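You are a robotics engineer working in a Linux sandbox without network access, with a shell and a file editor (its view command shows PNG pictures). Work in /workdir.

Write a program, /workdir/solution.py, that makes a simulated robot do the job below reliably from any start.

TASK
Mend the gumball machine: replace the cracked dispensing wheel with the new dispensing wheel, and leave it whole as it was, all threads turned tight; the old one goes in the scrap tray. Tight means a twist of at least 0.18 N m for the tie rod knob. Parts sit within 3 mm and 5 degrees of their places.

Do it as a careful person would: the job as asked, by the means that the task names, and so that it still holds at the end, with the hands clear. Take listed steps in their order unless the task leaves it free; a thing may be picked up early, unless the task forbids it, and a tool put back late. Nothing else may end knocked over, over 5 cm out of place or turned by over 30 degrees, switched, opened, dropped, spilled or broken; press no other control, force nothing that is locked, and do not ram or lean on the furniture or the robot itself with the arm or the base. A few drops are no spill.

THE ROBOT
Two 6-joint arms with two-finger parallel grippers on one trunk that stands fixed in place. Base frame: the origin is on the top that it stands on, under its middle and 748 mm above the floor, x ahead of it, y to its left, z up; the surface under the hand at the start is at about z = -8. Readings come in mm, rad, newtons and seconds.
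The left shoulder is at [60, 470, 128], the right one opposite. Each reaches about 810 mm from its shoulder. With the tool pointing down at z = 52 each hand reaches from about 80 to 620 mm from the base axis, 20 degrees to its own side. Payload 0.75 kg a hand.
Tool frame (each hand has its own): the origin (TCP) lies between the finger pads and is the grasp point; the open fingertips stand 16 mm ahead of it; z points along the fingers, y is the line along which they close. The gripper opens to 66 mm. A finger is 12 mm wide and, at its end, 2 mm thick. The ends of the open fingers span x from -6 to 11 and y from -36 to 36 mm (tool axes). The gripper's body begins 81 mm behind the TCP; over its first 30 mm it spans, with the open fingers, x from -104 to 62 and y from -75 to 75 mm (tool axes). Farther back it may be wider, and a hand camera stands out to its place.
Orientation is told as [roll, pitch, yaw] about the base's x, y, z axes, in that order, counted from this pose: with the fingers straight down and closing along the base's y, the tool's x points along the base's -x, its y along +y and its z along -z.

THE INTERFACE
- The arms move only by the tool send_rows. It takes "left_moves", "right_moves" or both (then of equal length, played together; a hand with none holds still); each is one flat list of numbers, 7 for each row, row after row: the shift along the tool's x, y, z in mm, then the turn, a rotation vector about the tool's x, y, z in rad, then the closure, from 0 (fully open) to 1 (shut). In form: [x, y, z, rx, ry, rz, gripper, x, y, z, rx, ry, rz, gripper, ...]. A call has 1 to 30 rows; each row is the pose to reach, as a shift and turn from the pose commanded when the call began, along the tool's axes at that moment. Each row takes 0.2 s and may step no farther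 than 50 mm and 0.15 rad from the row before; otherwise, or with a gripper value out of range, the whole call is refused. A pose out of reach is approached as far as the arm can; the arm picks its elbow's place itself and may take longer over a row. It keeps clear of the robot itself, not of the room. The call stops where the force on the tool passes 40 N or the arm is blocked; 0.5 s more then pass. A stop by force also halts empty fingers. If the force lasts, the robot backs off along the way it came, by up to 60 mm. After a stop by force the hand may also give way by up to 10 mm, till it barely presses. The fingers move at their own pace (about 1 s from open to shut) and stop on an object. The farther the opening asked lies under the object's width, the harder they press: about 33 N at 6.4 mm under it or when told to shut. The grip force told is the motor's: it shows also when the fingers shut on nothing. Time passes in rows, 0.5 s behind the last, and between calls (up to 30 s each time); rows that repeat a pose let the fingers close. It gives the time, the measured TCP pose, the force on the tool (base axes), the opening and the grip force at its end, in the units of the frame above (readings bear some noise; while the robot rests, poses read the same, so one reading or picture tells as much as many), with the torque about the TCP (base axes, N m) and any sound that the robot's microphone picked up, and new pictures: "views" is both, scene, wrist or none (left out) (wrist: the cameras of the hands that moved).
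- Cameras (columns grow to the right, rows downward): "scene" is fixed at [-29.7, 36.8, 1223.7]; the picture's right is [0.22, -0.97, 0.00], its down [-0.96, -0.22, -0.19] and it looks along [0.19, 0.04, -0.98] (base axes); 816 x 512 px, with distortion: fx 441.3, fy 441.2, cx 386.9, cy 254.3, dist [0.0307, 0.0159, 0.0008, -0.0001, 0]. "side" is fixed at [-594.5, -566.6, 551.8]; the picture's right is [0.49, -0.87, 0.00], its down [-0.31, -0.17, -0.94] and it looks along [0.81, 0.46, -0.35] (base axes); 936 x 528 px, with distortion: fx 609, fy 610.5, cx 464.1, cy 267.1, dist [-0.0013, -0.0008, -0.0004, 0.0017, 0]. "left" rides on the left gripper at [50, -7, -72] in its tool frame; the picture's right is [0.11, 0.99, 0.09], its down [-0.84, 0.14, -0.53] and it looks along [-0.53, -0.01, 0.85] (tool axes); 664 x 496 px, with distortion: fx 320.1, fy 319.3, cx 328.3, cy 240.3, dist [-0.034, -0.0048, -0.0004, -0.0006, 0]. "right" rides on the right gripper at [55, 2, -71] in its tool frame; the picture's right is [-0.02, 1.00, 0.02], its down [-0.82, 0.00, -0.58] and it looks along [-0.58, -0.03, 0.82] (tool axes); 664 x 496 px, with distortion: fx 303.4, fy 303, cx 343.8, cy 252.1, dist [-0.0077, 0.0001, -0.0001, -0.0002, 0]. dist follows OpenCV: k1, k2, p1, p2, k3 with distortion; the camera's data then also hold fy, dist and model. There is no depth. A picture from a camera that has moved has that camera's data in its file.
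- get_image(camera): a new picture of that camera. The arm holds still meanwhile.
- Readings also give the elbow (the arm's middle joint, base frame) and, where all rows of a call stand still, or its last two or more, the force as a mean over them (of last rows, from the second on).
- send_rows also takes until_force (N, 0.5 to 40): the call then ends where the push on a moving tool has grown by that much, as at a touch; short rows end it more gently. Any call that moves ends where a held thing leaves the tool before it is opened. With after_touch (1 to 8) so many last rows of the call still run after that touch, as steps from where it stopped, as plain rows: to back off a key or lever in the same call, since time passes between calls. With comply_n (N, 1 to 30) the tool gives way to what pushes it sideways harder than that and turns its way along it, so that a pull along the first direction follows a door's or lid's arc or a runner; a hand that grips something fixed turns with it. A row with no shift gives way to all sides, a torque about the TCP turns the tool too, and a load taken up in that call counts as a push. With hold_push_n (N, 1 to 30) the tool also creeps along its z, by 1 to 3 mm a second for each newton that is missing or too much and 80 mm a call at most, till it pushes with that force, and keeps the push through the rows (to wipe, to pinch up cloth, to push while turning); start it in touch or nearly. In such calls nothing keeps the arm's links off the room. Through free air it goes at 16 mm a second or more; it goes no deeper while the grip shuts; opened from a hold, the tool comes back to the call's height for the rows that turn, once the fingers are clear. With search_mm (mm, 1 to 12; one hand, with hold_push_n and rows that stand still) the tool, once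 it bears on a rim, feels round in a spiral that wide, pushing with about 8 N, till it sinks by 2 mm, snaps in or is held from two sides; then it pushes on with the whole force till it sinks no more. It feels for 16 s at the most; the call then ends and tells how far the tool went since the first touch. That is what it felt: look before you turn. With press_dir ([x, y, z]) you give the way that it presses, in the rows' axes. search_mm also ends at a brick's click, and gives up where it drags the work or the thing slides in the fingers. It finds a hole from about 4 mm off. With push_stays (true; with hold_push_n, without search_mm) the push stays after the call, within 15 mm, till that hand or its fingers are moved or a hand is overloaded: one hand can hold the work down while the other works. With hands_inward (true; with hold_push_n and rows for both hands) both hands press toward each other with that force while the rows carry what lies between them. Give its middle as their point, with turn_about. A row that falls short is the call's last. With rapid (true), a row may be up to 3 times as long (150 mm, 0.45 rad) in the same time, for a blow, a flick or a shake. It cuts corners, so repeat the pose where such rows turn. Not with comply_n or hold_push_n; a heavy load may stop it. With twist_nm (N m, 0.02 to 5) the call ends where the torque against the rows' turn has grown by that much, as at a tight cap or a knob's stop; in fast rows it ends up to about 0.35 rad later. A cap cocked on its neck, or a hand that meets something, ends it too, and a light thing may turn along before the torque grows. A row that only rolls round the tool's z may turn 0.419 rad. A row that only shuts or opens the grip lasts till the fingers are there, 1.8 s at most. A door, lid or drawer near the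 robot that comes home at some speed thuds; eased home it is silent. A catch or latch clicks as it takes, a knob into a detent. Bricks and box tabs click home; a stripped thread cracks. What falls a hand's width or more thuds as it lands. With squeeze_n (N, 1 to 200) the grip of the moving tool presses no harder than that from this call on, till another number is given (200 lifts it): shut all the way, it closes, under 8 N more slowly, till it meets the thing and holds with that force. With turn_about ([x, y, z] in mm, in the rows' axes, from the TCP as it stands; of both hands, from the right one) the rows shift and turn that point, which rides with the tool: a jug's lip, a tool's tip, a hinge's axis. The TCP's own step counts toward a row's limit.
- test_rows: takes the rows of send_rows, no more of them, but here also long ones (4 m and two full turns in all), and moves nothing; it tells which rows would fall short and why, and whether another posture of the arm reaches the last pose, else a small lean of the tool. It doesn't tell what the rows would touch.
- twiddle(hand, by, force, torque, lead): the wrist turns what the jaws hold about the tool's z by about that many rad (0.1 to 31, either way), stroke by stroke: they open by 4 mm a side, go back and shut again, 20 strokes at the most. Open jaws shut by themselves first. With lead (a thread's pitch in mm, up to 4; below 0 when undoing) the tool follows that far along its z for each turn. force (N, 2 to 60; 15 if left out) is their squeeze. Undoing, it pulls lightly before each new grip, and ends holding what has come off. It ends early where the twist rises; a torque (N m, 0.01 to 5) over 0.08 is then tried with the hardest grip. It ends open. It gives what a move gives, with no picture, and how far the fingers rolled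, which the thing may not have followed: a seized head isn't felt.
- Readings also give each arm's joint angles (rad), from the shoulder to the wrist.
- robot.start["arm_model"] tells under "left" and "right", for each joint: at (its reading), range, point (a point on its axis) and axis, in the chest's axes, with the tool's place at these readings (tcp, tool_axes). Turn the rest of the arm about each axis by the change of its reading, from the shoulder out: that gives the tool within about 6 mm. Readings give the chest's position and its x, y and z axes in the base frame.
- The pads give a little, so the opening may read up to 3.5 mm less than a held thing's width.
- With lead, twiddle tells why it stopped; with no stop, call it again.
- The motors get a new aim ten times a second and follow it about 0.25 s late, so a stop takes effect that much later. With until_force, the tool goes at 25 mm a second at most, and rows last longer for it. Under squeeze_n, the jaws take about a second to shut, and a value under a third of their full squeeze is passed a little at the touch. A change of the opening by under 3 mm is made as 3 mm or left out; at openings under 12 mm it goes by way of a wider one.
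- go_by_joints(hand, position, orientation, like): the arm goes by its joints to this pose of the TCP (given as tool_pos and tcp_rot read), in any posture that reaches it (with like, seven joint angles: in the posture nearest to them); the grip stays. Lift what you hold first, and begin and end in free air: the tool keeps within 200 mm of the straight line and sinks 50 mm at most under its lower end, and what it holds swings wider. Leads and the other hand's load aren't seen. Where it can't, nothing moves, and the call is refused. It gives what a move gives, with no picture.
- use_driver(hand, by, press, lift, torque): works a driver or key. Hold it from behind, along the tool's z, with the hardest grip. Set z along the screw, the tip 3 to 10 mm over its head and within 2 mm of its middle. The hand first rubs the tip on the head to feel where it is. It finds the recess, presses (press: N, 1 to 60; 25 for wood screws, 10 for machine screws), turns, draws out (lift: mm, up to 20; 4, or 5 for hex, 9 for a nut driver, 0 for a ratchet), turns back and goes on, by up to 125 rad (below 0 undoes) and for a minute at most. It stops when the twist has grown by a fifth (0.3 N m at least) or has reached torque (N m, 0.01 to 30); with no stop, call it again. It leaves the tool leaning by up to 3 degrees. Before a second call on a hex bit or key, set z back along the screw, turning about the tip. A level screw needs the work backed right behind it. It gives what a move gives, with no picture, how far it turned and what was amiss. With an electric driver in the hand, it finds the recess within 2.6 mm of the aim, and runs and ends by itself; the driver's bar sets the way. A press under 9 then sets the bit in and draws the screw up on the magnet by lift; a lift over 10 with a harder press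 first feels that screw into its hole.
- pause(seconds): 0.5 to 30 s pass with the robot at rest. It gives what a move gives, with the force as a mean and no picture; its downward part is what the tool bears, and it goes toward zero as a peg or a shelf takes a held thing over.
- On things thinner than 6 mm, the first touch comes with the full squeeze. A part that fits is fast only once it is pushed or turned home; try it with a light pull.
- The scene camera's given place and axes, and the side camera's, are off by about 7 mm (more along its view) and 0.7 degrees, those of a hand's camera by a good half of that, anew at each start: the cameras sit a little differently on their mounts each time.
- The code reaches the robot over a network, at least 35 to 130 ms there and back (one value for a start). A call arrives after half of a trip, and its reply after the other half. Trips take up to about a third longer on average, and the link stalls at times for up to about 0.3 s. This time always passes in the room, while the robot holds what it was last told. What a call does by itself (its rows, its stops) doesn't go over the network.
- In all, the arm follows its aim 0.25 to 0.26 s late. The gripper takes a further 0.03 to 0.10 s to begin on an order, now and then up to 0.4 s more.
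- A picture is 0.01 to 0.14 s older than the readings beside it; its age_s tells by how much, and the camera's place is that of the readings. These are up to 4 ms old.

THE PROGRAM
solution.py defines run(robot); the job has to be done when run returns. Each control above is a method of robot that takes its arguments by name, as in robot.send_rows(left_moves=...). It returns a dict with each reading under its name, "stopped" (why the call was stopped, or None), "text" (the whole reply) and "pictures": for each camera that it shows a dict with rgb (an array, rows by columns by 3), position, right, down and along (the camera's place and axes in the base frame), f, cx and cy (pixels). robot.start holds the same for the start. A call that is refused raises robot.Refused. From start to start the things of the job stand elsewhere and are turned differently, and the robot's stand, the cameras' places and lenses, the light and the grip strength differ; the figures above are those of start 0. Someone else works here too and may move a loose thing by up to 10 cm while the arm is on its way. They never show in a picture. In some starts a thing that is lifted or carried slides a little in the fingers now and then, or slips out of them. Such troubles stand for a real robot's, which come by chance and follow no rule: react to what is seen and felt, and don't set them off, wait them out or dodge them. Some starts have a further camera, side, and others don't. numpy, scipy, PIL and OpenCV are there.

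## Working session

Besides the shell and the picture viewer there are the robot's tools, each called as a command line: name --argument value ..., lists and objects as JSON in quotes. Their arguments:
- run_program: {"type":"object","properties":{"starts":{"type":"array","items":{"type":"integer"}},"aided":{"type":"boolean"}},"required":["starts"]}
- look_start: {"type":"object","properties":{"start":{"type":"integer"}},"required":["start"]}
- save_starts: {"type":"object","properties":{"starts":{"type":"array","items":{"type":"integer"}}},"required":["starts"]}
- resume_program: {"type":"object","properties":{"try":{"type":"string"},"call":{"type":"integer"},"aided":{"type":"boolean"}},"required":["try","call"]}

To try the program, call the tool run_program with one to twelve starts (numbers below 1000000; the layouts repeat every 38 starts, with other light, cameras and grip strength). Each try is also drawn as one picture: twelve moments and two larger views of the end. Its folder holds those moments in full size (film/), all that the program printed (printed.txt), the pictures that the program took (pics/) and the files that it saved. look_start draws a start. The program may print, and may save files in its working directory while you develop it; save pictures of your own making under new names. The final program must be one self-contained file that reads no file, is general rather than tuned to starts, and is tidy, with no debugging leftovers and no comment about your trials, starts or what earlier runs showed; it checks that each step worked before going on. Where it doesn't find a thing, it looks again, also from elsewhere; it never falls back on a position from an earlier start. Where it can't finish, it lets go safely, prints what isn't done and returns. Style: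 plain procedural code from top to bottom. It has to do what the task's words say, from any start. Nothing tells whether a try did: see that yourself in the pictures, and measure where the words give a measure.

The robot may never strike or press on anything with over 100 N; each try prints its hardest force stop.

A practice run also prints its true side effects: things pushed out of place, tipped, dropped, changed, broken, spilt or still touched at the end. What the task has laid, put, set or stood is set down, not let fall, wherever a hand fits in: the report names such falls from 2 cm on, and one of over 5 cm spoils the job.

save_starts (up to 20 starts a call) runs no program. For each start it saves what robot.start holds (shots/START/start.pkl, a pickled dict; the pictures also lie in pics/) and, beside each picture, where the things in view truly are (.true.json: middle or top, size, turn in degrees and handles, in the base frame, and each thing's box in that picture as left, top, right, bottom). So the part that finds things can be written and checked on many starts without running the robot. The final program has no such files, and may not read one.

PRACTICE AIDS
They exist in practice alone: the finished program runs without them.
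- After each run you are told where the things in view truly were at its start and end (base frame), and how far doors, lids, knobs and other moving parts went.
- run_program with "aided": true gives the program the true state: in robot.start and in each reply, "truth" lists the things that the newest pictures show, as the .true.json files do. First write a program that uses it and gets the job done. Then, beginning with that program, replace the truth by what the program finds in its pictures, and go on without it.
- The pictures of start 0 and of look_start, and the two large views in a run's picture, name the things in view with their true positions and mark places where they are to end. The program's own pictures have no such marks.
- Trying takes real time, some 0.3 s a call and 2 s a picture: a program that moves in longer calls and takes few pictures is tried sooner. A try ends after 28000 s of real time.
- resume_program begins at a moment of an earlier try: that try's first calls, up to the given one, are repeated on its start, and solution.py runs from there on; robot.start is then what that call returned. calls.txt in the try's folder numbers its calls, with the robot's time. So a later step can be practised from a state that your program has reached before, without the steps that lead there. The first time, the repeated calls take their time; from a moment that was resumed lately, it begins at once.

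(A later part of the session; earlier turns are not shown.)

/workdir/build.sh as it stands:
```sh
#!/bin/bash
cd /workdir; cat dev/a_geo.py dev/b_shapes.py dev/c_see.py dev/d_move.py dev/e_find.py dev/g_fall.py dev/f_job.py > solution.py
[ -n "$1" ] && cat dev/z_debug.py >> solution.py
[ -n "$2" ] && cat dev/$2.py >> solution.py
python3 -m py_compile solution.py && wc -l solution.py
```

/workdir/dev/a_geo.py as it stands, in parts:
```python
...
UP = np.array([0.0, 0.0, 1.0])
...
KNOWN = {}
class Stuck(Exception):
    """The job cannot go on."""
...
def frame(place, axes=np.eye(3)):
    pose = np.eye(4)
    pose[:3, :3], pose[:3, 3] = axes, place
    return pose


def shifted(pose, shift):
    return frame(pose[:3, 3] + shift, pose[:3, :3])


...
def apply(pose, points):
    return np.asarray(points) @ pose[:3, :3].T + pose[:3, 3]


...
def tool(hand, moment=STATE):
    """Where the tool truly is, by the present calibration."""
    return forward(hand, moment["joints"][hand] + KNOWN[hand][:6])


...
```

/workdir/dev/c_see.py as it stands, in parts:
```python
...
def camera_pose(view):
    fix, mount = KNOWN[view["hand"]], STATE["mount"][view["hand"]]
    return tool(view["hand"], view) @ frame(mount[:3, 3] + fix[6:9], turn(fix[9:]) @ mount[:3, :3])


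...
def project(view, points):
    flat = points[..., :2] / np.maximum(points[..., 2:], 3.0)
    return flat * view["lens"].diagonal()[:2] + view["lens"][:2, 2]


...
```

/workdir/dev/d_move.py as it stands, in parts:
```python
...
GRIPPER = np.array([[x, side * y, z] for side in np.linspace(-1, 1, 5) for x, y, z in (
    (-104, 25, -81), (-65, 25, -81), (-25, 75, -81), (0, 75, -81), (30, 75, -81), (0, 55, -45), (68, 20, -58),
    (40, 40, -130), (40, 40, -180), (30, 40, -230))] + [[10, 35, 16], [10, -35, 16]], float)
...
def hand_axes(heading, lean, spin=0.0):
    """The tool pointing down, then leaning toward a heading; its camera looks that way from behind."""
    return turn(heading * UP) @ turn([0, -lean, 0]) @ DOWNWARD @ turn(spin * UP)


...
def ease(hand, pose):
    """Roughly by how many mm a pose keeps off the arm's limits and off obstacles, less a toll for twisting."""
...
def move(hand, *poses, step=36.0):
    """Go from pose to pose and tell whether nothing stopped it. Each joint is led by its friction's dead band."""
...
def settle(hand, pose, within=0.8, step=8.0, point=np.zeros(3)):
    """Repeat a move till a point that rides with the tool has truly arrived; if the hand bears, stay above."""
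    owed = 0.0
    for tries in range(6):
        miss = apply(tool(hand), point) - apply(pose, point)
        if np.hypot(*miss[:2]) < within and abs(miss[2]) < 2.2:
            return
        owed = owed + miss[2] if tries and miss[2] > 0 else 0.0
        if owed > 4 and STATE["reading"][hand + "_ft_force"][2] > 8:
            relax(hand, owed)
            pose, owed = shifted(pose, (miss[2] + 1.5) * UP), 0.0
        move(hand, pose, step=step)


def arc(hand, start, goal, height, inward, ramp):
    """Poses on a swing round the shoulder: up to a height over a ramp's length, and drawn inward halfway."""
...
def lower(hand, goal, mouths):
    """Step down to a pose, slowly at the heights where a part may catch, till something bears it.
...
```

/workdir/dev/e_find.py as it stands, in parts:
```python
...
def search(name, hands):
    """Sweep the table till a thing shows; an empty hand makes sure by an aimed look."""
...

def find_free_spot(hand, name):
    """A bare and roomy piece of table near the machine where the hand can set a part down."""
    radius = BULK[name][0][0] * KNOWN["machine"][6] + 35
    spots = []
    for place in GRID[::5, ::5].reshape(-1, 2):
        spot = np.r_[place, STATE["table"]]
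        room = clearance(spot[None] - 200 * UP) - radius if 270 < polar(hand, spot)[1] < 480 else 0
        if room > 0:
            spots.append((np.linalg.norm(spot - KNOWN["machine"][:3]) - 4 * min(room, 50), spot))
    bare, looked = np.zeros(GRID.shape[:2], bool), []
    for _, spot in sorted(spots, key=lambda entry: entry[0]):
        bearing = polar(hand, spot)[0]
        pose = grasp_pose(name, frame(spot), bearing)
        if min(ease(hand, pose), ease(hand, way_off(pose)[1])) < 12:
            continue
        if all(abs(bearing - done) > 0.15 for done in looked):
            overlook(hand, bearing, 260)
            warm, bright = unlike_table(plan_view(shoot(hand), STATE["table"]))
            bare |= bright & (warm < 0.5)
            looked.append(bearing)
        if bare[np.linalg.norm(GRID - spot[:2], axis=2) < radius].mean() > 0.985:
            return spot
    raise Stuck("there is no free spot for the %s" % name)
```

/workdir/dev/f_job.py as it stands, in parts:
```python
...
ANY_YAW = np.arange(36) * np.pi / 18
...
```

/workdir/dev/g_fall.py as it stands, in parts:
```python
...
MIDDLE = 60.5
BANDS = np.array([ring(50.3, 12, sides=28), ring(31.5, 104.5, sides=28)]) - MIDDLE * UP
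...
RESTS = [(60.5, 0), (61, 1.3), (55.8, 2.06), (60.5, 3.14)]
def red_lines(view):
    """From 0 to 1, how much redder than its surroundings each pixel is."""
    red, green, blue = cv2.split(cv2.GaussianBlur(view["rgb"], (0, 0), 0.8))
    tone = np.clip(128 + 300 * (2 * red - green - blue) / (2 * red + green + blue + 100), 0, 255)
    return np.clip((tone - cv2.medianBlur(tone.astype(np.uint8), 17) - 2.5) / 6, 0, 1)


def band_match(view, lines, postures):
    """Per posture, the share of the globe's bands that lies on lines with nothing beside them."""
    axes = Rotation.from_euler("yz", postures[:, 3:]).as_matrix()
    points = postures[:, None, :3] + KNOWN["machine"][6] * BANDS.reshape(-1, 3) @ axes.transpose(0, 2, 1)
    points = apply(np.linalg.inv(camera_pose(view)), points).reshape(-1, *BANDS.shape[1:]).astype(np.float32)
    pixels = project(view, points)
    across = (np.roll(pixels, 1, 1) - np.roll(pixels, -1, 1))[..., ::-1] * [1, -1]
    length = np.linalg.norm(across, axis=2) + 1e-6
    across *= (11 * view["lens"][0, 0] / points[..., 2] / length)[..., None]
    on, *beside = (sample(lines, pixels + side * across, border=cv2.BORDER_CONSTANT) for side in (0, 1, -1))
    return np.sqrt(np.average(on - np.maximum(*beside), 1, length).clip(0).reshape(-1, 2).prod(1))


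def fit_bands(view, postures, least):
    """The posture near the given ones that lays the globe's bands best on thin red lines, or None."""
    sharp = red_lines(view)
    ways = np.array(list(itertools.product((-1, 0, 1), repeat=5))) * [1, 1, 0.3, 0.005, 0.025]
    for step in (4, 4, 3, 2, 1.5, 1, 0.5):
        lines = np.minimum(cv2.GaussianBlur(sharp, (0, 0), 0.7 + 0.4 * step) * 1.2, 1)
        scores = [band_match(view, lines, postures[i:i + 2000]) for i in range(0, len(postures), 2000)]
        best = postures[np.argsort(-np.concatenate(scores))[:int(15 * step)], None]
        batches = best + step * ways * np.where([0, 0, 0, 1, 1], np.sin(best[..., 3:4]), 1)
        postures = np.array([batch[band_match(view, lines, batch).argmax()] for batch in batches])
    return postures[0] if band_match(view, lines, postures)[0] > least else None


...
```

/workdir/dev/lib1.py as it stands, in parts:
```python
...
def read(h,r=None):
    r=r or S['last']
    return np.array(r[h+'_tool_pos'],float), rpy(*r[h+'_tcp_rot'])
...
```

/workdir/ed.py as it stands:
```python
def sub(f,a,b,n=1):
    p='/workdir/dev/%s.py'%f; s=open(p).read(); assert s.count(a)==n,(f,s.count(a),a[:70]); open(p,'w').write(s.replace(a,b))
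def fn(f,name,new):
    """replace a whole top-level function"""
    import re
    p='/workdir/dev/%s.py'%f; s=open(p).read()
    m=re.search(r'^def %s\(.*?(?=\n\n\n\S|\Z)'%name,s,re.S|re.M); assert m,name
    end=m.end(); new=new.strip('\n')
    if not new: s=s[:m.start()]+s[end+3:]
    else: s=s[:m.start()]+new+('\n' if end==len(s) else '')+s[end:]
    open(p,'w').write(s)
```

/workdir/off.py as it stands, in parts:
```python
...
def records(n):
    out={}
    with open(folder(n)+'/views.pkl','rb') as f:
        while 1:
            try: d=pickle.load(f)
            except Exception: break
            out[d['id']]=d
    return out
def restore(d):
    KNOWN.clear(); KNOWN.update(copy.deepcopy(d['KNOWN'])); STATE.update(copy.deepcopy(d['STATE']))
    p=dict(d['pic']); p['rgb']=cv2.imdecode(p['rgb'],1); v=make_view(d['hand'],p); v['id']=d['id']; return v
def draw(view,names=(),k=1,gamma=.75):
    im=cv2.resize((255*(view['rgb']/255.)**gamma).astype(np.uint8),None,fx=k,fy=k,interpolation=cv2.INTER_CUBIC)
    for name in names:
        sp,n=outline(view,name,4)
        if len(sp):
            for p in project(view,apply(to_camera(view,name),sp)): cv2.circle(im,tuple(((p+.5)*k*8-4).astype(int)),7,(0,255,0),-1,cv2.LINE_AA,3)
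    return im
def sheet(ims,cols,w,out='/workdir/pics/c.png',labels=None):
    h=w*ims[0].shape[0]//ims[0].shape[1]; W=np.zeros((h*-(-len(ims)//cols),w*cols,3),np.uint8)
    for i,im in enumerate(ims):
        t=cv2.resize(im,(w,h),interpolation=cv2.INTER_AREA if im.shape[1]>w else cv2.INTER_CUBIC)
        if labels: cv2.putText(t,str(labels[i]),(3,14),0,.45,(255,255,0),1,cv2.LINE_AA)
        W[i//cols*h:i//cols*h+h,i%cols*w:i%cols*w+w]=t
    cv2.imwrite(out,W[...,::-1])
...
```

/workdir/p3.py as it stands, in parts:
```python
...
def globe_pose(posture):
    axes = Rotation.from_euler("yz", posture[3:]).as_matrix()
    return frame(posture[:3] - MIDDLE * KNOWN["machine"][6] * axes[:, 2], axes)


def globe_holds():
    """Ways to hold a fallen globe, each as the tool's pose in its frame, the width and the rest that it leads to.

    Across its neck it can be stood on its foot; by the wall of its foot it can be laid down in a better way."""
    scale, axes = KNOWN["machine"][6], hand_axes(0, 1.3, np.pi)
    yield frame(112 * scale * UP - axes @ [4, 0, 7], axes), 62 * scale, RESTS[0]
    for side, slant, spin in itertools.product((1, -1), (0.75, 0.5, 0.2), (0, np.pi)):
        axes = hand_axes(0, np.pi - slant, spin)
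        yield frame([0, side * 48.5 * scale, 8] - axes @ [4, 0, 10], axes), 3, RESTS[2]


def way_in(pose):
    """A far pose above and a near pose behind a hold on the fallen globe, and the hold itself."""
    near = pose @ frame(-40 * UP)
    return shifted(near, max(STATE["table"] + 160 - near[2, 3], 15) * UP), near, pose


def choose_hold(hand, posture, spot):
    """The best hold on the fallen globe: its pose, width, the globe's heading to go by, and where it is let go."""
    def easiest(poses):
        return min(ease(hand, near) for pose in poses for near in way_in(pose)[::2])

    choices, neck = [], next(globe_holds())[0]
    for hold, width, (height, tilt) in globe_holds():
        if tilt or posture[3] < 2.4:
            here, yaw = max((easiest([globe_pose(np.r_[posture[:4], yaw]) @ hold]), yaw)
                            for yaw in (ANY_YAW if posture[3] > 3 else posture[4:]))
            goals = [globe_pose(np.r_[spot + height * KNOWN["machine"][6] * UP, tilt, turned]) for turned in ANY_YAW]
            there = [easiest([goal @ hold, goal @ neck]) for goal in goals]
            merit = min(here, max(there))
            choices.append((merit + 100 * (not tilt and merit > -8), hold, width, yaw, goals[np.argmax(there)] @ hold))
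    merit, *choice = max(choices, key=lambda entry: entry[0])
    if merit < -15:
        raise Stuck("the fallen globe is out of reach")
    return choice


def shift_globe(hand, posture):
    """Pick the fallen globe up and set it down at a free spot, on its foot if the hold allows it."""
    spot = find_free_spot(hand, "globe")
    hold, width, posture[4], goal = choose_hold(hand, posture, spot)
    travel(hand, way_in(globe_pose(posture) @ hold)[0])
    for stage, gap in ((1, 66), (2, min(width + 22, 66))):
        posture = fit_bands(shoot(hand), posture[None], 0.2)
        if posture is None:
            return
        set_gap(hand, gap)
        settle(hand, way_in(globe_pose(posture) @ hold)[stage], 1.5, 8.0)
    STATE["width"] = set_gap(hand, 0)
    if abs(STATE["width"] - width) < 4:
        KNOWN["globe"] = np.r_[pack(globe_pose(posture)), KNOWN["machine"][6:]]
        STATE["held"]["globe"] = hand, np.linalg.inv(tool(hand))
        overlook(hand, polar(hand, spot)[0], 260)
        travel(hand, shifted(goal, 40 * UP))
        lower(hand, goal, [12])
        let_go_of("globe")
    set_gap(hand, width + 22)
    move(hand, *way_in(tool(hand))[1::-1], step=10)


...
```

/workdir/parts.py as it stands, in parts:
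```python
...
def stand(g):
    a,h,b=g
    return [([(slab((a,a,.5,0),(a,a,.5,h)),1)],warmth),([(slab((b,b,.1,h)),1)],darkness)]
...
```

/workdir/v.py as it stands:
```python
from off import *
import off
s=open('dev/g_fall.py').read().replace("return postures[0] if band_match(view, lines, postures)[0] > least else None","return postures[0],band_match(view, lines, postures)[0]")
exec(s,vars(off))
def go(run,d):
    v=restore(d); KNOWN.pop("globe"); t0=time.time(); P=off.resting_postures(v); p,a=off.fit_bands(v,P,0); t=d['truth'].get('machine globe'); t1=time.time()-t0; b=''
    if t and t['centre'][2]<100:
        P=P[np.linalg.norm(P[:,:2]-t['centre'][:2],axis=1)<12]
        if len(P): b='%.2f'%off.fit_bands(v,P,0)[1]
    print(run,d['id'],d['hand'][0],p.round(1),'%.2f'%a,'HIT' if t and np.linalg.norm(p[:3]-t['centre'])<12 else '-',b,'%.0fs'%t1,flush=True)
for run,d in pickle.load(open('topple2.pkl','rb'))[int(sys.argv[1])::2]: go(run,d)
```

```bash
cd /workdir && grep -E "fit_bands|!!|shift_globe|lower|gf [1-9][0-9]|END|Stuck" runs/026_start28/log.txt | sed 's/  */ /g' | cut -c1-175 | head -90
```

```text
 442.2 #312 fit_bands v312 [141.5 116. 47.47 2.08 3.82] 0.54 [142.0, 114.0, 47.0] 118
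 446.1 #314 fit_bands v314 [142. 116. 50.92 2.04 3.88] 0.77 [142.0, 114.0, 47.0] 118
 446.1 #314 shift_globe(left [142. 116. 50.92 2.04 3.88])
 461.9 #322 fit_bands v322 [143.5 114.5 47.32 2.06 3.89] 0.73 [142.0, 114.0, 47.0] 118
 468.1 #329 fit_bands v329 [143.5 114. 46.27 2.06 3.89] 0.63 [142.0, 114.0, 47.0] 118
 473.7 #333 . l n1 P[203.4 110. 78.9] h-2.39 l0.33 F[1.7, -1.4, 2.1] T[0.02, 0.04, -0.04] gap 2.3 gf 33 
 479.8 #334 . l n27 P[205.5 255. 326.8] h-0.98 l0.12 F[-0.2, -0.7, -4.3] T[0.02, -0.08, -0.02] gap 2.3 gf 33 
 484.4 #335 . l n20 P[184.5 215.7 120.6] h0.54 l0.33 F[0.8, -0.2, 1.4] T[0.08, 0.14, -0.02] gap 2.3 gf 33 
 484.4 #335 lower(left P[182.2 217.8 79.1] h0.52 l0.33 )
 486.5 #336 . l n7 P[181.8 218.8 97.3] h0.53 l0.33 F[1.1, -0.5, 1.2] T[0.09, 0.12, 0.01] gap 2.3 gf 33 
 487.4 #337 . l n1 P[181.7 219.1 92.7] h0.53 l0.34 F[-0.1, 0.4, -0.3] T[0.07, 0.02, 0.05] gap 2.3 gf 33 
 488.2 #338 . l n1 P[182.4 216.8 89.7] h0.52 l0.33 F[-0.5, -1.7, 1.4] T[0.05, 0.09, 0.08] gap 2.3 gf 33 
 489.0 #339 . l n1 P[182.6 217.1 86.3] h0.52 l0.33 F[0.6, 0.2, 1.7] T[0.11, 0.05, -0.02] gap 2.3 gf 33 
 489.9 #340 . l n1 P[182.8 217.3 83.6] h0.53 l0.33 F[0.0, -0.5, 3.0] T[0.07, 0.0, 0.02] gap 2.3 gf 33 
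 490.7 #341 . l n1 P[182.7 216.9 82.1] h0.53 l0.33 F[-2.1, 0.5, 6.2] T[0.09, -0.34, 0.14] gap 2.3 gf 33 
 491.6 #342 . l n1 P[182.7 217.2 78.9] h0.52 l0.33 F[-2.0, 0.0, 5.8] T[-0.15, -0.3, -0.04] gap 2.3 gf 32 
 492.4 #343 . l n1 P[182.3 216.4 76.7] h0.53 l0.33 F[-2.2, -2.2, 7.2] T[-0.02, -0.31, -0.05] gap 2.3 gf 33 
 493.3 #344 . l n1 P[182.5 216.5 73. ] h0.53 l0.33 F[-2.1, -1.6, 8.0] T[0.06, -0.38, -0.02] gap 2.7 gf 33 
 494.2 #345 . l n1 P[182.8 216.3 71.4] h0.53 l0.33 F[-3.6, 1.5, 14.3] T[-0.2, -0.31, -0.04] gap 2.7 gf 33 
 495.0 #346 . l n1 P[181.6 216.3 68.9] h0.53 l0.33 F[-3.6, 0.5, 14.5] T[-0.19, -0.37, -0.02] gap 3.1 gf 33 
 495.9 #347 . l n1 P[181.7 215.3 67.6] h0.52 l0.33 F[-7.8, 4.3, 19.8] T[-0.14, -0.43, 0.07] gap 3.1 gf 33 
 496.8 #348 . l n1 P[181.6 215. 67.4] h0.51 l0.33 F[-3.8, 4.1, 10.4] T[-0.36, -0.35, -0.05] gap 3.1 gf 34 
 496.8 #348 lower -> -11.46 
 507.7 #352 fit_bands v352 [247. 196.5 50.32 2.05 0.37] 0.87 [249.0, 194.0, 47.0] 118
 511.3 #354 fit_bands v354 [248. 195. 49.12 2.03 0.37] 0.89 [249.0, 194.0, 47.0] 118
 511.3 #354 shift_globe(left [248. 195. 49.12 2.03 0.37])
 542.0 #368 fit_bands v368 [248. 195. 48.37 2.06 0.35] 0.77 [249.0, 194.0, 47.0] 118
 545.6 #372 fit_bands v372 [248.5 195. 48.22 2.05 0.36] 0.60 [249.0, 194.0, 47.0] 118
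 550.2 #375 . l n1 P[186.3 220.8 75.6] h-2.79 l0.35 F[0.0, -0.7, 0.6] T[0.04, -0.08, -0.04] gap 3.9 gf 33 
 556.9 #376 . l n30 P[274.9 324.6 324.8] h-0.60 l0.11 F[-0.9, -0.4, -3.7] T[-0.05, -0.01, -0.07] gap 3.5 gf 34 
 560.0 #377 . l n12 P[319. 220.9 118.3] h-1.21 l0.33 F[-2.8, 3.5, -3.0] T[-0.06, 0.08, 0.08] gap 3.5 gf 33 
 560.0 #377 lower(left P[315. 219. 76.5] h-1.22 l0.33 )
 561.5 #378 . l n7 P[320. 218.1 103.6] h-1.21 l0.33 F[0.6, 0.2, 1.3] T[0.06, 0.07, -0.04] gap 0.0 gf 23 !! ['stopped in row 5 (left hand): the held thing left the tool; the co
 561.5 #378 lower -> 27.11 
 569.0 #382 fit_bands v382 [ 236.5 -147. 43.42 2.12 1.92] 0.24 [473.0, 360.0, 47.0] 118
 573.3 #384 fit_bands v384 [316. 139. 41.92 2.06 5.56] 0.29 [473.0, 360.0, 47.0] 118
 578.4 #386 fit_bands v386 [-19.5 -73.5 51.62 1.35 4.11] 0.17 [473.0, 360.0, 47.0] 118
 585.5 #388 fit_bands v388 [246. 92. 53.27 1.29 0.8 ] 0.26 [473.0, 360.0, 47.0] 118
 588.8 #390 fit_bands v390 [251.5 -92. 49.37 1.29 5.4 ] 0.17 [473.0, 360.0, 47.0] 118
 592.3 #392 fit_bands v392 [472. 359.5 47.32 2.07 3.1 ] 0.84 [473.0, 360.0, 47.0] 118
 596.7 #394 fit_bands v394 [469. 361. 50.92 2.1 3.11] 0.47 [473.0, 360.0, 47.0] 118
 596.7 #394 shift_globe(left [469. 361. 50.92 2.1 3.11])
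 614.1 #402 fit_bands v402 [473. 361. 46.87 2.05 3.1 ] 0.70 [473.0, 360.0, 47.0] 118
 616.6 #404 . l n5 P[528.7 407.2 146.4] h-0.01 l0.33 F[2.9, -1.2, 3.5] T[0.06, -0.55, 0.07] gap 65.9 gf 0 !! ['stopped in row 5 (left hand): the force on the tool passed its l
 618.0 #405 . l n5 P[528.3 407.6 146.9] h-0.01 l0.33 F[1.1, -1.8, 2.7] T[0.13, -0.52, 0.01] gap 65.9 gf 0 !! ['stopped in row 4 (left hand): the force on the tool passed its l
 619.6 #406 . l n5 P[528.1 407.3 147. ] h-0.00 l0.33 F[2.5, -1.1, 2.7] T[0.08, -0.4, 0.02] gap 65.9 gf 0 !! ['stopped in row 5 (left hand): the force on the tool passed its li
 621.2 #407 . l n5 P[528. 407.5 147. ] h-0.00 l0.34 F[-5.6, -0.7, 5.0] T[-0.15, -1.41, 0.31] gap 65.9 gf 0 !! ['stopped in row 5 (left hand): the force on the tool passed its 
 622.9 #408 . l n5 P[528.4 407.3 144.1] h-0.00 l0.33 F[1.9, -1.0, 4.4] T[0.1, -0.76, 0.05] gap 65.9 gf 0 !! ['stopped in row 5 (left hand): the force on the tool passed its li
 624.3 #409 . l n4 P[528. 406.9 144.9] h0.00 l0.34 F[2.6, -1.5, 2.9] T[0.12, -0.38, 0.01] gap 65.9 gf 0 !! ['stopped in row 4 (left hand): the force on the tool passed its lim
 624.3 #410 fit_bands v410 [473. 360.5 47.02 2.04 3.09] 0.70 [473.0, 360.0, 47.0] 118
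 631.4 #415 . l n1 P[527.1 402.4 76.1] h-0.06 l0.34 F[3.7, -1.2, -0.9] T[0.0, 0.06, 0.03] gap 3.1 gf 33 
 636.1 #416 . l n20 P[203.4 254.4 331.6] h-0.99 l0.11 F[0.0, 0.9, -5.8] T[-0.06, -0.08, 0.0] gap 2.7 gf 33 
 639.6 #417 . l n14 P[286.5 238.6 121.8] h-0.01 l0.32 F[0.2, -0.3, 0.5] T[0.12, -0.01, -0.07] gap 2.7 gf 33 
 639.6 #417 lower(left P[288.8 244.3 76.5] h0.00 l0.33 )
 641.9 #418 . l n8 P[289. 243.7 91.9] h0.00 l0.34 F[1.2, -1.4, 0.9] T[0.09, -0.03, 0.03] gap 2.7 gf 33 
 642.7 #419 . l n1 P[289.4 243.2 86.4] h0.00 l0.33 F[1.3, 0.0, 0.8] T[0.06, 0.01, -0.03] gap 2.7 gf 33 
 643.6 #420 . l n1 P[289.8 243.7 81.4] h0.00 l0.33 F[0.7, -1.0, 3.2] T[-0.01, 0.25, 0.04] gap 2.7 gf 32 
 644.4 #421 . l n1 P[290.8 245.9 78.8] h0.01 l0.33 F[2.5, 0.2, 8.0] T[-0.17, 0.47, -0.02] gap 2.7 gf 33 
 645.3 #422 . l n1 P[291.3 246. 77. ] h0.00 l0.33 F[2.5, 1.9, 10.2] T[-0.31, 0.57, 0.05] gap 2.7 gf 34 
 646.1 #423 . l n1 P[292. 247.6 74. ] h0.00 l0.33 F[3.1, 3.4, 12.3] T[-0.34, 0.32, -0.02] gap 3.1 gf 33 
 647.0 #424 . l n1 P[291.8 245.8 71. ] h0.00 l0.33 F[4.6, 3.6, 13.9] T[-0.32, 0.26, -0.03] gap 3.1 gf 33 
 647.8 #425 . l n1 P[292.8 244.1 68.4] h0.00 l0.33 F[3.2, 1.2, 13.8] T[-0.14, 0.28, 0.07] gap 3.1 gf 33 
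 648.7 #426 . l n1 P[294. 245.8 66.2] h0.00 l0.33 F[4.6, 1.8, 17.3] T[-0.4, 0.35, 0.07] gap 3.5 gf 33 
 649.6 #427 . l n1 P[295.2 246.9 63.9] h0.00 l0.33 F[7.3, 4.2, 19.0] T[-0.38, 0.48, 0.1] gap 3.9 gf 33 
 650.6 #428 . l n1 P[292.8 246.5 58. ] h-0.00 l0.34 F[5.7, 1.7, 16.0] T[-0.41, 0.49, 0.01] gap 4.7 gf 33 
 651.4 #429 . l n1 P[292.8 246.8 57.4] h-0.00 l0.34 F[2.4, 3.9, 15.4] T[-0.61, 0.39, 0.14] gap 5.1 gf 33 
 651.4 #429 lower -> -18.50 
 661.3 #433 fit_bands v433 [211.5 225.5 50.17 2.06 3.74] 0.82 [213.0, 224.0, 47.0] 118
 664.7 #435 fit_bands v435 [213. 225.5 49.72 2.03 3.72] 0.88 [213.0, 224.0, 47.0] 118
 664.7 #435 shift_globe(left [213. 225.5 49.72 2.03 3.72])
 692.5 #449 fit_bands v449 [209. 221.5 49.12 2.06 3.72] 0.53 [213.0, 224.0, 47.0] 118
 696.6 #452 fit_bands v452 [213. 223.5 45.67 2.06 3.73] 0.51 [213.0, 224.0, 47.0] 118
 702.7 #457 . l n1 P[177.2 200.3 30.1] h0.59 l0.76 F[1.8, 1.0, -0.6] T[-0.11, 0.03, 0.06] gap 56.6 gf 32 
 707.0 #458 . l n18 P[276.4 325. 324.4] h-0.60 l0.11 F[-3.2, 1.2, -6.3] T[0.01, 0.01, 0.05] gap 56.6 gf 32 
 713.7 #459 . l n30 P[337.1 288.1 147.3] h-1.53 l1.23 F[-4.4, -0.9, -1.4] T[0.12, -0.04, 0.0] gap 56.6 gf 32 
 715.0 #460 . l n3 P[342.1 287.8 137.5] h-1.56 l1.31 F[-2.9, -0.9, -0.7] T[0.14, -0.07, 0.01] gap 56.6 gf 32 
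 715.0 #460 lower(left P[340. 287.8 95.5] h-1.57 l1.30 )
 717.0 #461 . l n7 P[341.8 287.9 111.9] h-1.57 l1.30 F[-0.7, -0.1, 1.2] T[0.05, 0.02, 0.08] gap 56.6 gf 32 
 717.9 #462 . l n1 P[340.5 287.4 109.2] h-1.57 l1.30 F[0.9, -0.9, 0.5] T[-0.06, 0.06, -0.03] gap 56.6 gf 33 
 718.7 #463 . l n1 P[339.6 286.9 105.6] h-1.57 l1.30 F[1.5, 0.9, -0.7] T[-0.04, 0.08, -0.06] gap 56.6 gf 33 
 719.6 #464 . l n1 P[339.1 286.9 102. ] h-1.57 l1.30 F[0.8, -0.5, -0.4] T[0.03, 0.02, 0.09] gap 56.6 gf 33 
 720.5 #465 . l n1 P[339.6 286.8 99.7] h-1.57 l1.30 F[0.7, -0.6, 4.8] T[0.03, 0.15, -0.01] gap 56.6 gf 33 
 721.3 #466 . l n1 P[340.2 286.6 99. ] h-1.57 l1.31 F[0.0, -2.4, 8.0] T[0.06, 0.29, 0.09] gap 56.6 gf 33 
 722.2 #467 . l n1 P[340. 286.3 98.7] h-1.57 l1.31 F[-0.8, -3.8, 12.1] T[0.09, 0.17, 0.08] gap 56.6 gf 33 
 723.0 #468 . l n1 P[339.1 287. 98.5] h-1.57 l1.30 F[1.5, -0.8, 0.1] T[-0.02, -0.01, 0.0] gap 56.6 gf 32 
 723.0 #468 lower -> 3.24 
 735.5 #473 fit_bands v473 [340. 275.5 50.26 0. 0. ] 0.69 [342.0, 275.0, 51.0] 0
 741.2 #475 fit_bands v475 [341. 276. 53.71 0. 0. ] 0.57 [342.0, 275.0, 51.0] 0
 741.2 #475 END
```

View /workdir/runs/026_start28/film.png

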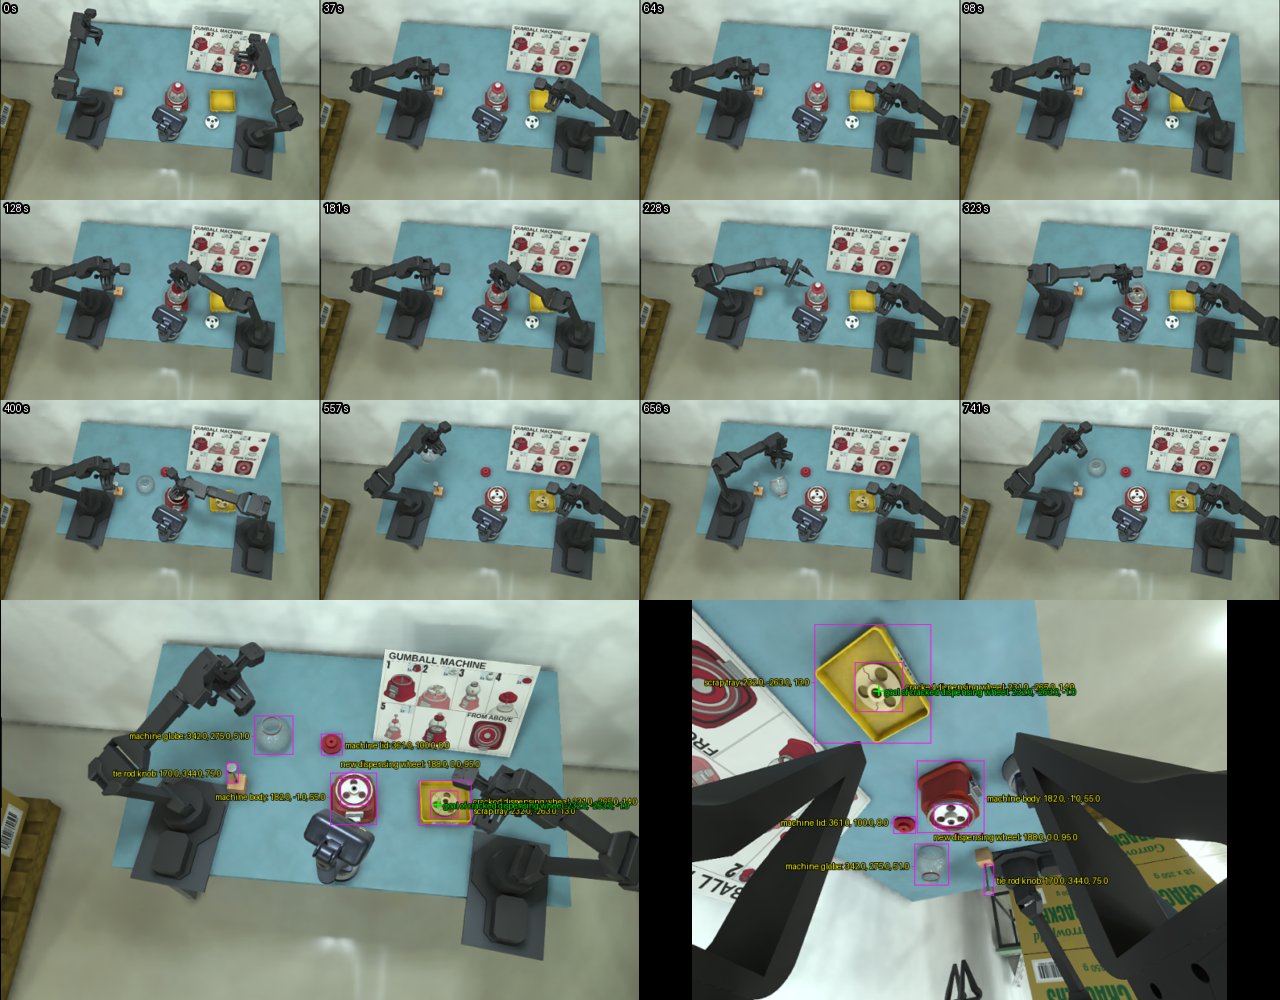

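```bash
cd /workdir && cat > p4.py <<'E'
from ed import *
fn('g_fall','globe_holds','''
def globe_holds():
    """Ways to hold a fallen globe, each as the tool's pose in its frame, the width and the rest that it leads to.

    By the first, across its neck, it can be stood on its foot. By a steeper one, or by the wall of its foot,
    it can only be laid down where the first is easier."""
    scale = KNOWN["machine"][6]
    for height, lean, resting in ((112, 1.3, RESTS[0]), (114, 1.6, RESTS[2])):
        axes = hand_axes(0, lean, np.pi)
        yield frame(height * scale * UP - axes @ [4, 0, 7], axes), 62 * scale, resting
    for side, slant, spin in itertools.product((1, -1), (0.75, 0.5, 0.2), (0, np.pi)):
        axes = hand_axes(0, np.pi - slant, spin)
        yield frame([0, side * 48.5 * scale, 8] - axes @ [4, 0, 10], axes), 3, RESTS[2]
''')
fn('g_fall','choose_hold','''
def hold_ease(hand, pose):
    """The ease of a hold and of the way to it, less a toll for reaching far ahead, where a wall may stand."""
    ahead = apply(pose, GRIPPER)[:, 0].max()
    return min(ease(hand, near) for near in way_in(pose)[::2]) - max(ahead - 480, 0) / 5


def choose_hold(hand, posture, spot):
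    """The best hold on the fallen globe: its pose, width, the globe's heading to go by, and where it is let go."""
    choices, first = [], next(globe_holds())[0]
    for hold, width, (height, tilt) in globe_holds():
        here, yaw = max((hold_ease(hand, globe_pose(np.r_[posture[:4], yaw]) @ hold), yaw)
                        for yaw in (ANY_YAW if posture[3] > 3 else posture[4:]))
        if here > -20 and (width < 10 or posture[3] < 2.4):
            goals = [globe_pose(np.r_[spot + height * KNOWN["machine"][6] * UP, tilt, turned]) for turned in ANY_YAW]
            there = [min(hold_ease(hand, goal @ hold), hold_ease(hand, goal @ first)) for goal in goals]
            merit = min(here, max(there))
            merit += (merit > -8) * (width + 100 * (tilt == 0))
            choices.append((merit, hold, width, yaw, goals[np.argmax(there)] @ hold))
    if not choices:
        raise Stuck("the fallen globe is out of reach")
    return max(choices, key=lambda choice: choice[0])[1:]
''')
sub('g_fall','find_free_spot(hand, "globe")','find_free_spot(hand, "globe", 90)')
sub('g_fall','lower(hand, goal, [12])','lower(hand, shifted(goal, 12 * UP), [])')
sub('e_find','def find_free_spot(hand, name):','def find_free_spot(hand, name, elbow_room=50):')
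sub('e_find','4 * min(room, 50)','4 * min(room, elbow_room)')
sub('d_move','''    owed = 0.0
    for tries in range(6):
        miss = apply(tool(hand), point) - apply(pose, point)
        if np.hypot(*miss[:2]) < within and abs(miss[2]) < 2.2:
            return''','''    owed, stops = 0.0, 0
    for tries in range(6):
        miss = apply(tool(hand), point) - apply(pose, point)
        if stops > 1 or (np.hypot(*miss[:2]) < within and abs(miss[2]) < 2.2):
            return''')
sub('d_move','''        move(hand, pose, step=step)


def arc''','''        stops += not move(hand, pose, step=step)


def arc''')
E
python3 p4.py; python3 resume.py 025_start33 217 body 215; cat > fl.sh <<'E'
grep -E "fit_bands|!!|lower ->|n1 .*gf [1-9][0-9]|END|Stuck|lower\(|Error" /workdir/runs/$1*/log.txt | awk '/lower\(/{l=1;print;next} /lower ->/{l=0} {if(!l||/!!/)print}' | sed 's/  */ /g' | cut -c1-${2:-140}
E
chmod +x fl.sh; grep -n -B2 -A4 "recover" runs/021_start31/log.txt | cut -c1-120 | head -12; python3 -c "
from off import *
print([k for k in records('021_start31') if k>218])"
```

```text
1746 solution.py
344- 299.9 #223        settle(left P[ 39.7 200.5 109.7] h-1.69 l0.45 3.00 5.00 [45.97  0.29 96.8 ])
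345- 300.9 #224          . l n3 P[ 41.9 198.7 119.1] h-1.70 l0.46 F[-1.3, -0.2, 0.5] T[0.03, -0.05, 0.05] gap 0.0 gf 24 
346: 300.9 #224    recover(left globe)
347- 302.5 #225      . l n1 P[ 42.4 198.7 119.1] h-1.69 l0.46 F[0.1, -1.3, 0.2] T[0.08, -0.02, -0.03] gap 65.5 gf 0 
348- 304.6 #226      . l n8 P[ 46.3 234.8 151.8] h-1.70 l0.46 F[-1.6, 0.2, -2.7] T[-0.09, -0.02, 0.05] gap 65.5 gf 0 
349- 304.6 #226    take(left globe)
350- 304.6 #226      travel(left P[ 45.3 232.9 138.9] h-1.63 l0.45)
[223, 228, 229, 231, 233, 235, 237, 239, 241, 243, 245]
```

resume_program --try "025_start33" --call 215 --aided true

```text
start 33: the program ran to its end; ended at 455 s after 101 calls; force stops 0; side effects: none; picture: runs/027_start33/film.png
truly, at the start (base frame, mm): new dispensing wheel middle [45.0, -190.0, 13.0], turned 94.0 degrees; machine globe middle [147.0, 4.0, 159.0], turned -81.0 degrees; machine lid middle [147.0, 4.0, 222.0], turned -81.0 degrees; tie rod knob middle [147.0, 4.0, 183.0], turned -81.0 degrees; cracked dispensing wheel middle [147.0, 4.0, 102.0], turned -81.0 degrees; gum scrap top [177.0, -280.0, 2.0], turned -89.0 degrees; machine leaflet middle [424.0, -210.0, 137.0], turned -97.0 degrees; scrap tray middle [177.0, -280.0, 16.0], turned -89.0 degrees
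truly, at the end (base frame, mm): new dispensing wheel middle [45.0, -190.0, 13.0], turned 94.0 degrees; machine globe middle [313.0, 199.0, 52.0], turned -125.0 degrees; machine lid middle [41.0, 178.0, 11.0], turned -81.0 degrees; tie rod knob middle [138.0, 321.0, 81.0], turned 106.0 degrees; cracked dispensing wheel middle [147.0, 3.0, 102.0], turned -81.0 degrees; gum scrap top [177.0, -280.0, 2.0], turned -89.0 degrees; machine body middle [142.0, 2.0, 60.0], turned -81.0 degrees; scrap tray middle [177.0, -280.0, 16.0], turned -89.0 degrees; machine leaflet middle [424.0, -210.0, 137.0], turned -97.0 degrees
CRASH ^^^^^
  File "solution.py", line 1728, in mend
    trial(todo)
    ~~~~~^^^^^^
  File "solution.py", line 1720, in trial
    stand_globe_up("left")
    ~~~~~~~~~~~~~~^^^^^^^^
  File "solution.py", line 1640, in outer
    r = inner(*a, **k)
  File "solution.py", line 1072, in stand_globe_up
    raise Stuck("the fallen globe cannot be stood up")
<run_path>.Stuck: the fallen globe cannot be stood up
```

```bash
cd /workdir && ./fl.sh 027
```

```text
 293.4 #217 fit_bands v217 [49. 72. 60.19 1.26 0.17] 0.19 [497.0, 133.0, 55.0] 180
 297.6 #219 fit_bands v219 [ 172. -107. 57.94 1.31 4.91] 0.26 [497.0, 133.0, 55.0] 180
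 302.8 #221 fit_bands v221 [490. 140. 60.02 3.14 0. ] 0.81 [497.0, 133.0, 55.0] 180
 307.4 #223 fit_bands v223 [496. 136.5 53.87 3.14 0. ] 0.66 [497.0, 133.0, 55.0] 180
 315.8 #227 fit_bands v227 [495.5 137.5 55.52 3.14 2.27] 0.68 [497.0, 133.0, 55.0] 180
 317.7 #230 fit_bands v230 [495.5 137. 55.67 3.14 2.27] 0.71 [497.0, 133.0, 55.0] 180
 324.4 #236 . l n1 P[459. 110.3 115.6] h-0.87 l0.75 F[0.7, -1.6, 0.5] T[-0.05, 0.03, -0.03] gap 3.6 gf 33 
 330.8 #238 lower(left P[303.2 141.7 94.4] h-1.40 l0.33 )
 338.8 #246 lower -> -15.82 
 346.5 #250 fit_bands v250 [281. 211. 55.84 1.27 4.57] 0.33 [313.0, 199.0, 52.0] 118
 350.3 #252 fit_bands v252 [311. 202. 53.28 2.09 1.19] 0.68 [313.0, 199.0, 52.0] 118
 360.7 #258 fit_bands v258 [312.5 205.5 53.13 2.08 1.21] 0.53 [313.0, 199.0, 52.0] 118
 364.6 #261 fit_bands v261 [296.5 189.5 48.33 2.01 0.86] 0.00 [313.0, 199.0, 52.0] 118
 369.3 #263 fit_bands v263 [285.5 208. 51.04 1.27 4.6 ] 0.36 [313.0, 199.0, 52.0] 118
 373.2 #265 fit_bands v265 [311. 202.5 54.03 2.09 1.19] 0.71 [313.0, 199.0, 52.0] 118
 382.6 #271 fit_bands v271 [313. 204.5 52.83 2.07 1.19] 0.53 [313.0, 199.0, 52.0] 118
 387.3 #275 fit_bands v275 [299. 198.5 48.63 2. 0.91] 0.18 [313.0, 199.0, 52.0] 118
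 392.0 #277 fit_bands v277 [283. 209.5 51.64 1.27 4.58] 0.34 [313.0, 199.0, 52.0] 118
 395.7 #279 fit_bands v279 [310. 202. 52.83 2.08 1.18] 0.70 [313.0, 199.0, 52.0] 118
 406.1 #285 fit_bands v285 [313.5 204.5 53.28 2.07 1.19] 0.55 [313.0, 199.0, 52.0] 118
 411.5 #290 fit_bands v290 [299. 194.5 48.48 2.02 0.84] 0.11 [313.0, 199.0, 52.0] 118
 416.2 #292 fit_bands v292 [283.5 210. 52.69 1.28 4.59] 0.34 [313.0, 199.0, 52.0] 118
 419.9 #294 fit_bands v294 [311. 202. 52.98 2.09 1.19] 0.70 [313.0, 199.0, 52.0] 118
 429.2 #300 fit_bands v300 [312. 206. 52.53 2.08 1.21] 0.52 [313.0, 199.0, 52.0] 118
 433.1 #303 fit_bands v303 [296. 190. 47.73 2.01 0.86] 0.00 [313.0, 199.0, 52.0] 118
 437.8 #305 fit_bands v305 [281. 211. 55.24 1.28 4.57] 0.33 [313.0, 199.0, 52.0] 118
 441.5 #307 fit_bands v307 [311. 202.5 54.03 2.09 1.2 ] 0.71 [313.0, 199.0, 52.0] 118
 450.9 #313 fit_bands v313 [312.5 205.5 53.73 2.07 1.21] 0.58 [313.0, 199.0, 52.0] 118
 454.8 #316 fit_bands v316 [296.5 189.5 48.93 2. 0.85] 0.00 [313.0, 199.0, 52.0] 118
 raise Stuck("the fallen globe cannot be stood up")
<run_path>.Stuck: the fallen globe cannot be stood up
 454.8 #316 END
```

```bash
cd /workdir && cat > vb.py <<'E'
from off import *
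import re
run=glob.glob('runs/'+sys.argv[1]+'*')[0][5:]; R=records(run); log=open('runs/'+run+'/log.txt').read(); ims=[]
for i in map(int,sys.argv[2:]):
    v=restore(R[i]); p=np.array(re.search(r'fit_bands v%d \[(.*?)\]'%i,log).group(1).split(),float); im=draw(v)
    P=project(v,apply(np.linalg.inv(camera_pose(v))@globe_pose(p),(BANDS.reshape(-1,3)+MIDDLE*UP)*KNOWN['machine'][6]))
    for q in P: cv2.circle(im,tuple(q.astype(int)),2,(0,255,0),-1)
    ims+= [im,np.dstack([(255*red_lines(v)).astype(np.uint8)]*3)]
sheet(ims[::2]+ims[1::2],len(ims)//2,480)
E
python3 vb.py 027 250 258 261
```

```text
(no output)
```

View /workdir/pics/c.png

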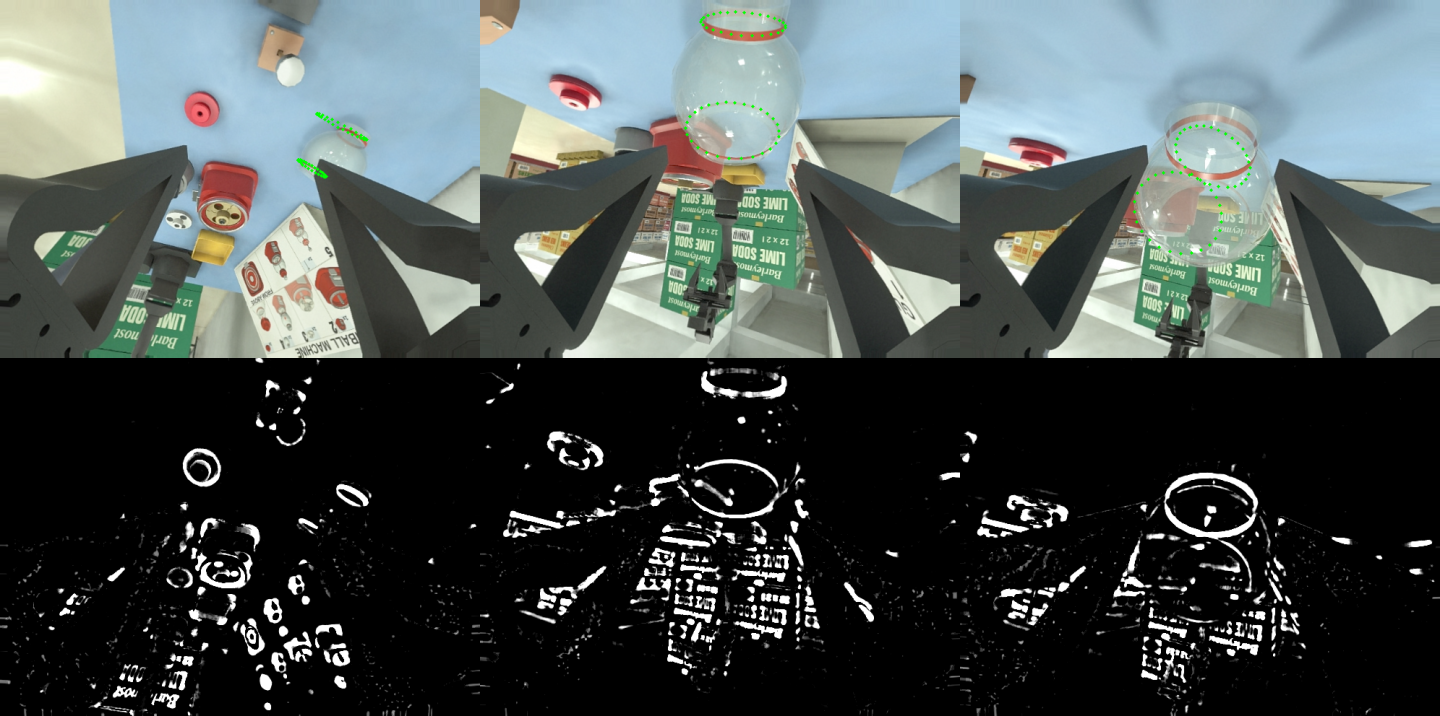

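```bash
cd /workdir && python3 - <<'E'
from ed import *
sub('g_fall','''    return np.sqrt(np.average(on - np.maximum(*beside), 1, length).clip(0).reshape(-1, 2).prod(1))''','''    shares = np.average(on - np.maximum(*beside), 1, length).clip(0).reshape(-1, 2)
    return 0.35 * shares.max(1) + 0.65 * shares.min(1)''')
sub('g_fall','product((-1, 0, 1), repeat=5)','product((0, -1, 1), repeat=5)')
sub('g_fall','astype(np.uint8), 17)','astype(np.uint8), 25)')
sub('g_fall','posture[None], 0.2)','posture[None], 0.18)')
E
python3 v.py 0 > m1.txt & python3 v.py 1 > m2.txt; wait; cat m1.txt m2.txt | grep -v HIT | sed 's/\[.*\]//;s/ - .*//;s/02._start//' | tr '\n' '|'; echo;  cat m1.txt m2.txt | grep HIT | sed 's/\[.*\]//;s/HIT.*//;s/02._start//' | tr '\n' '|'; python3 resume.py 025_start33 217 body 215
```

```text
28 312 l  0.32|31 233 l  0.46|16 278 r  0.35|25 47 l  0.30|25 280 r  0.34|29 289 r  0.33|5 48 l  0.23|5 312 r  0.34|17 47 l  0.20|28 315 l  0.27|28 321 l  0.31|25 40 r  0.34|5 40 r  0.35|17 40 r  0.37|
28 317 l  0.56 |28 325 l  0.72 |33 234 l  0.30 |2 270 r  0.59 |30 291 r  0.52 |17 271 r  0.78 |3 290 l  0.69 |33 232 l  0.61 |31 231 l  0.52 |2 210 l  0.69 |16 217 l  0.58 |25 218 l  0.68 |29 219 l  0.55 |30 230 l  0.52 |5 223 l  0.82 |17 210 l  0.44 |3 227 r  0.65 |1747 solution.py
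```

resume_program --try "025_start33" --call 215 --aided true

```text
start 33: the program ran to its end; ended at 422 s after 75 calls; force stops 0; side effects: none; picture: runs/028_start33/film.png
truly, at the start (base frame, mm): new dispensing wheel middle [45.0, -190.0, 13.0], turned 94.0 degrees; machine globe middle [147.0, 4.0, 159.0], turned -81.0 degrees; machine lid middle [147.0, 4.0, 222.0], turned -81.0 degrees; tie rod knob middle [147.0, 4.0, 183.0], turned -81.0 degrees; cracked dispensing wheel middle [147.0, 4.0, 102.0], turned -81.0 degrees; gum scrap top [177.0, -280.0, 2.0], turned -89.0 degrees; machine leaflet middle [424.0, -210.0, 137.0], turned -97.0 degrees; scrap tray middle [177.0, -280.0, 16.0], turned -89.0 degrees
truly, at the end (base frame, mm): new dispensing wheel middle [45.0, -190.0, 13.0], turned 94.0 degrees; machine globe middle [366.0, 338.0, 55.0], turned -15.0 degrees; machine lid middle [41.0, 178.0, 11.0], turned -81.0 degrees; tie rod knob middle [138.0, 321.0, 81.0], turned 106.0 degrees; cracked dispensing wheel middle [147.0, 3.0, 102.0], turned -81.0 degrees; gum scrap top [177.0, -280.0, 2.0], turned -89.0 degrees; scrap tray middle [177.0, -280.0, 16.0], turned -89.0 degrees; machine leaflet middle [424.0, -210.0, 137.0], turned -97.0 degrees; machine body middle [142.0, 2.0, 60.0], turned -81.0 degrees
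```

```bash
cd /workdir && ./fl.sh 028; python3 resume.py 021_start31 228 body 226
```

```text
 293.4 #217 fit_bands v217 [ 48.5 -53.5 58.99 1.3 4.82] 0.31 [497.0, 133.0, 55.0] 180
 297.6 #219 fit_bands v219 [ 43.5 -68. 56.72 0. 0. ] 0.29 [497.0, 133.0, 55.0] 180
 302.9 #221 fit_bands v221 [492. 140. 57.77 3.14 0. ] 0.84 [497.0, 133.0, 55.0] 180
 307.6 #223 fit_bands v223 [496. 137. 54.62 3.14 -0. ] 0.67 [497.0, 133.0, 55.0] 180
 316.2 #227 fit_bands v227 [496. 137. 55.37 3.14 2.27] 0.70 [497.0, 133.0, 55.0] 180
 318.1 #230 fit_bands v230 [495.5 137. 55.97 3.14 2.27] 0.74 [497.0, 133.0, 55.0] 180
 322.2 #233 . l n1 P[457.7 108.4 116.8] h-0.88 l0.75 F[-2.6, 2.9, -0.4] T[-0.08, 0.01, -0.03] gap 3.2 gf 33 
 329.0 #235 lower(left P[303.2 141.7 94.4] h-1.40 l0.33 )
 337.5 #243 lower -> -13.01 
 344.9 #247 fit_bands v247 [340. 199.5 48.78 2. 1.76] 0.24 [352.0, 196.0, 50.0] 118
 348.6 #249 fit_bands v249 [333.5 200. 55.68 2.06 1.66] 0.45 [352.0, 196.0, 50.0] 118
 353.1 #251 fit_bands v251 [351. 200. 49.08 2.06 1.69] 0.55 [352.0, 196.0, 50.0] 118
 373.0 #262 fit_bands v262 [350. 200.5 51.03 2.05 1.68] 0.71 [352.0, 196.0, 50.0] 118
 379.0 #268 fit_bands v268 [350. 198.5 49.83 2.06 1.68] 0.43 [352.0, 196.0, 50.0] 118
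 383.2 #271 . l n1 P[346.8 242.9 36.1] h-1.47 l0.76 F[-1.8, 1.8, 3.2] T[0.0, 0.0, -0.14] gap 59.4 gf 32 
 395.6 #274 lower(left P[358.6 347.7 114.6] h-1.40 l1.30 )
 403.8 #283 lower -> -13.05 
 416.1 #288 fit_bands v288 [364. 341. 53.57 0. 0. ] 0.86 [366.0, 338.0, 55.0] 0
 421.9 #290 fit_bands v290 [364. 341. 54.47 0. 0. ] 0.71 [366.0, 338.0, 55.0] 0
 421.9 #290 END
1747 solution.py
```

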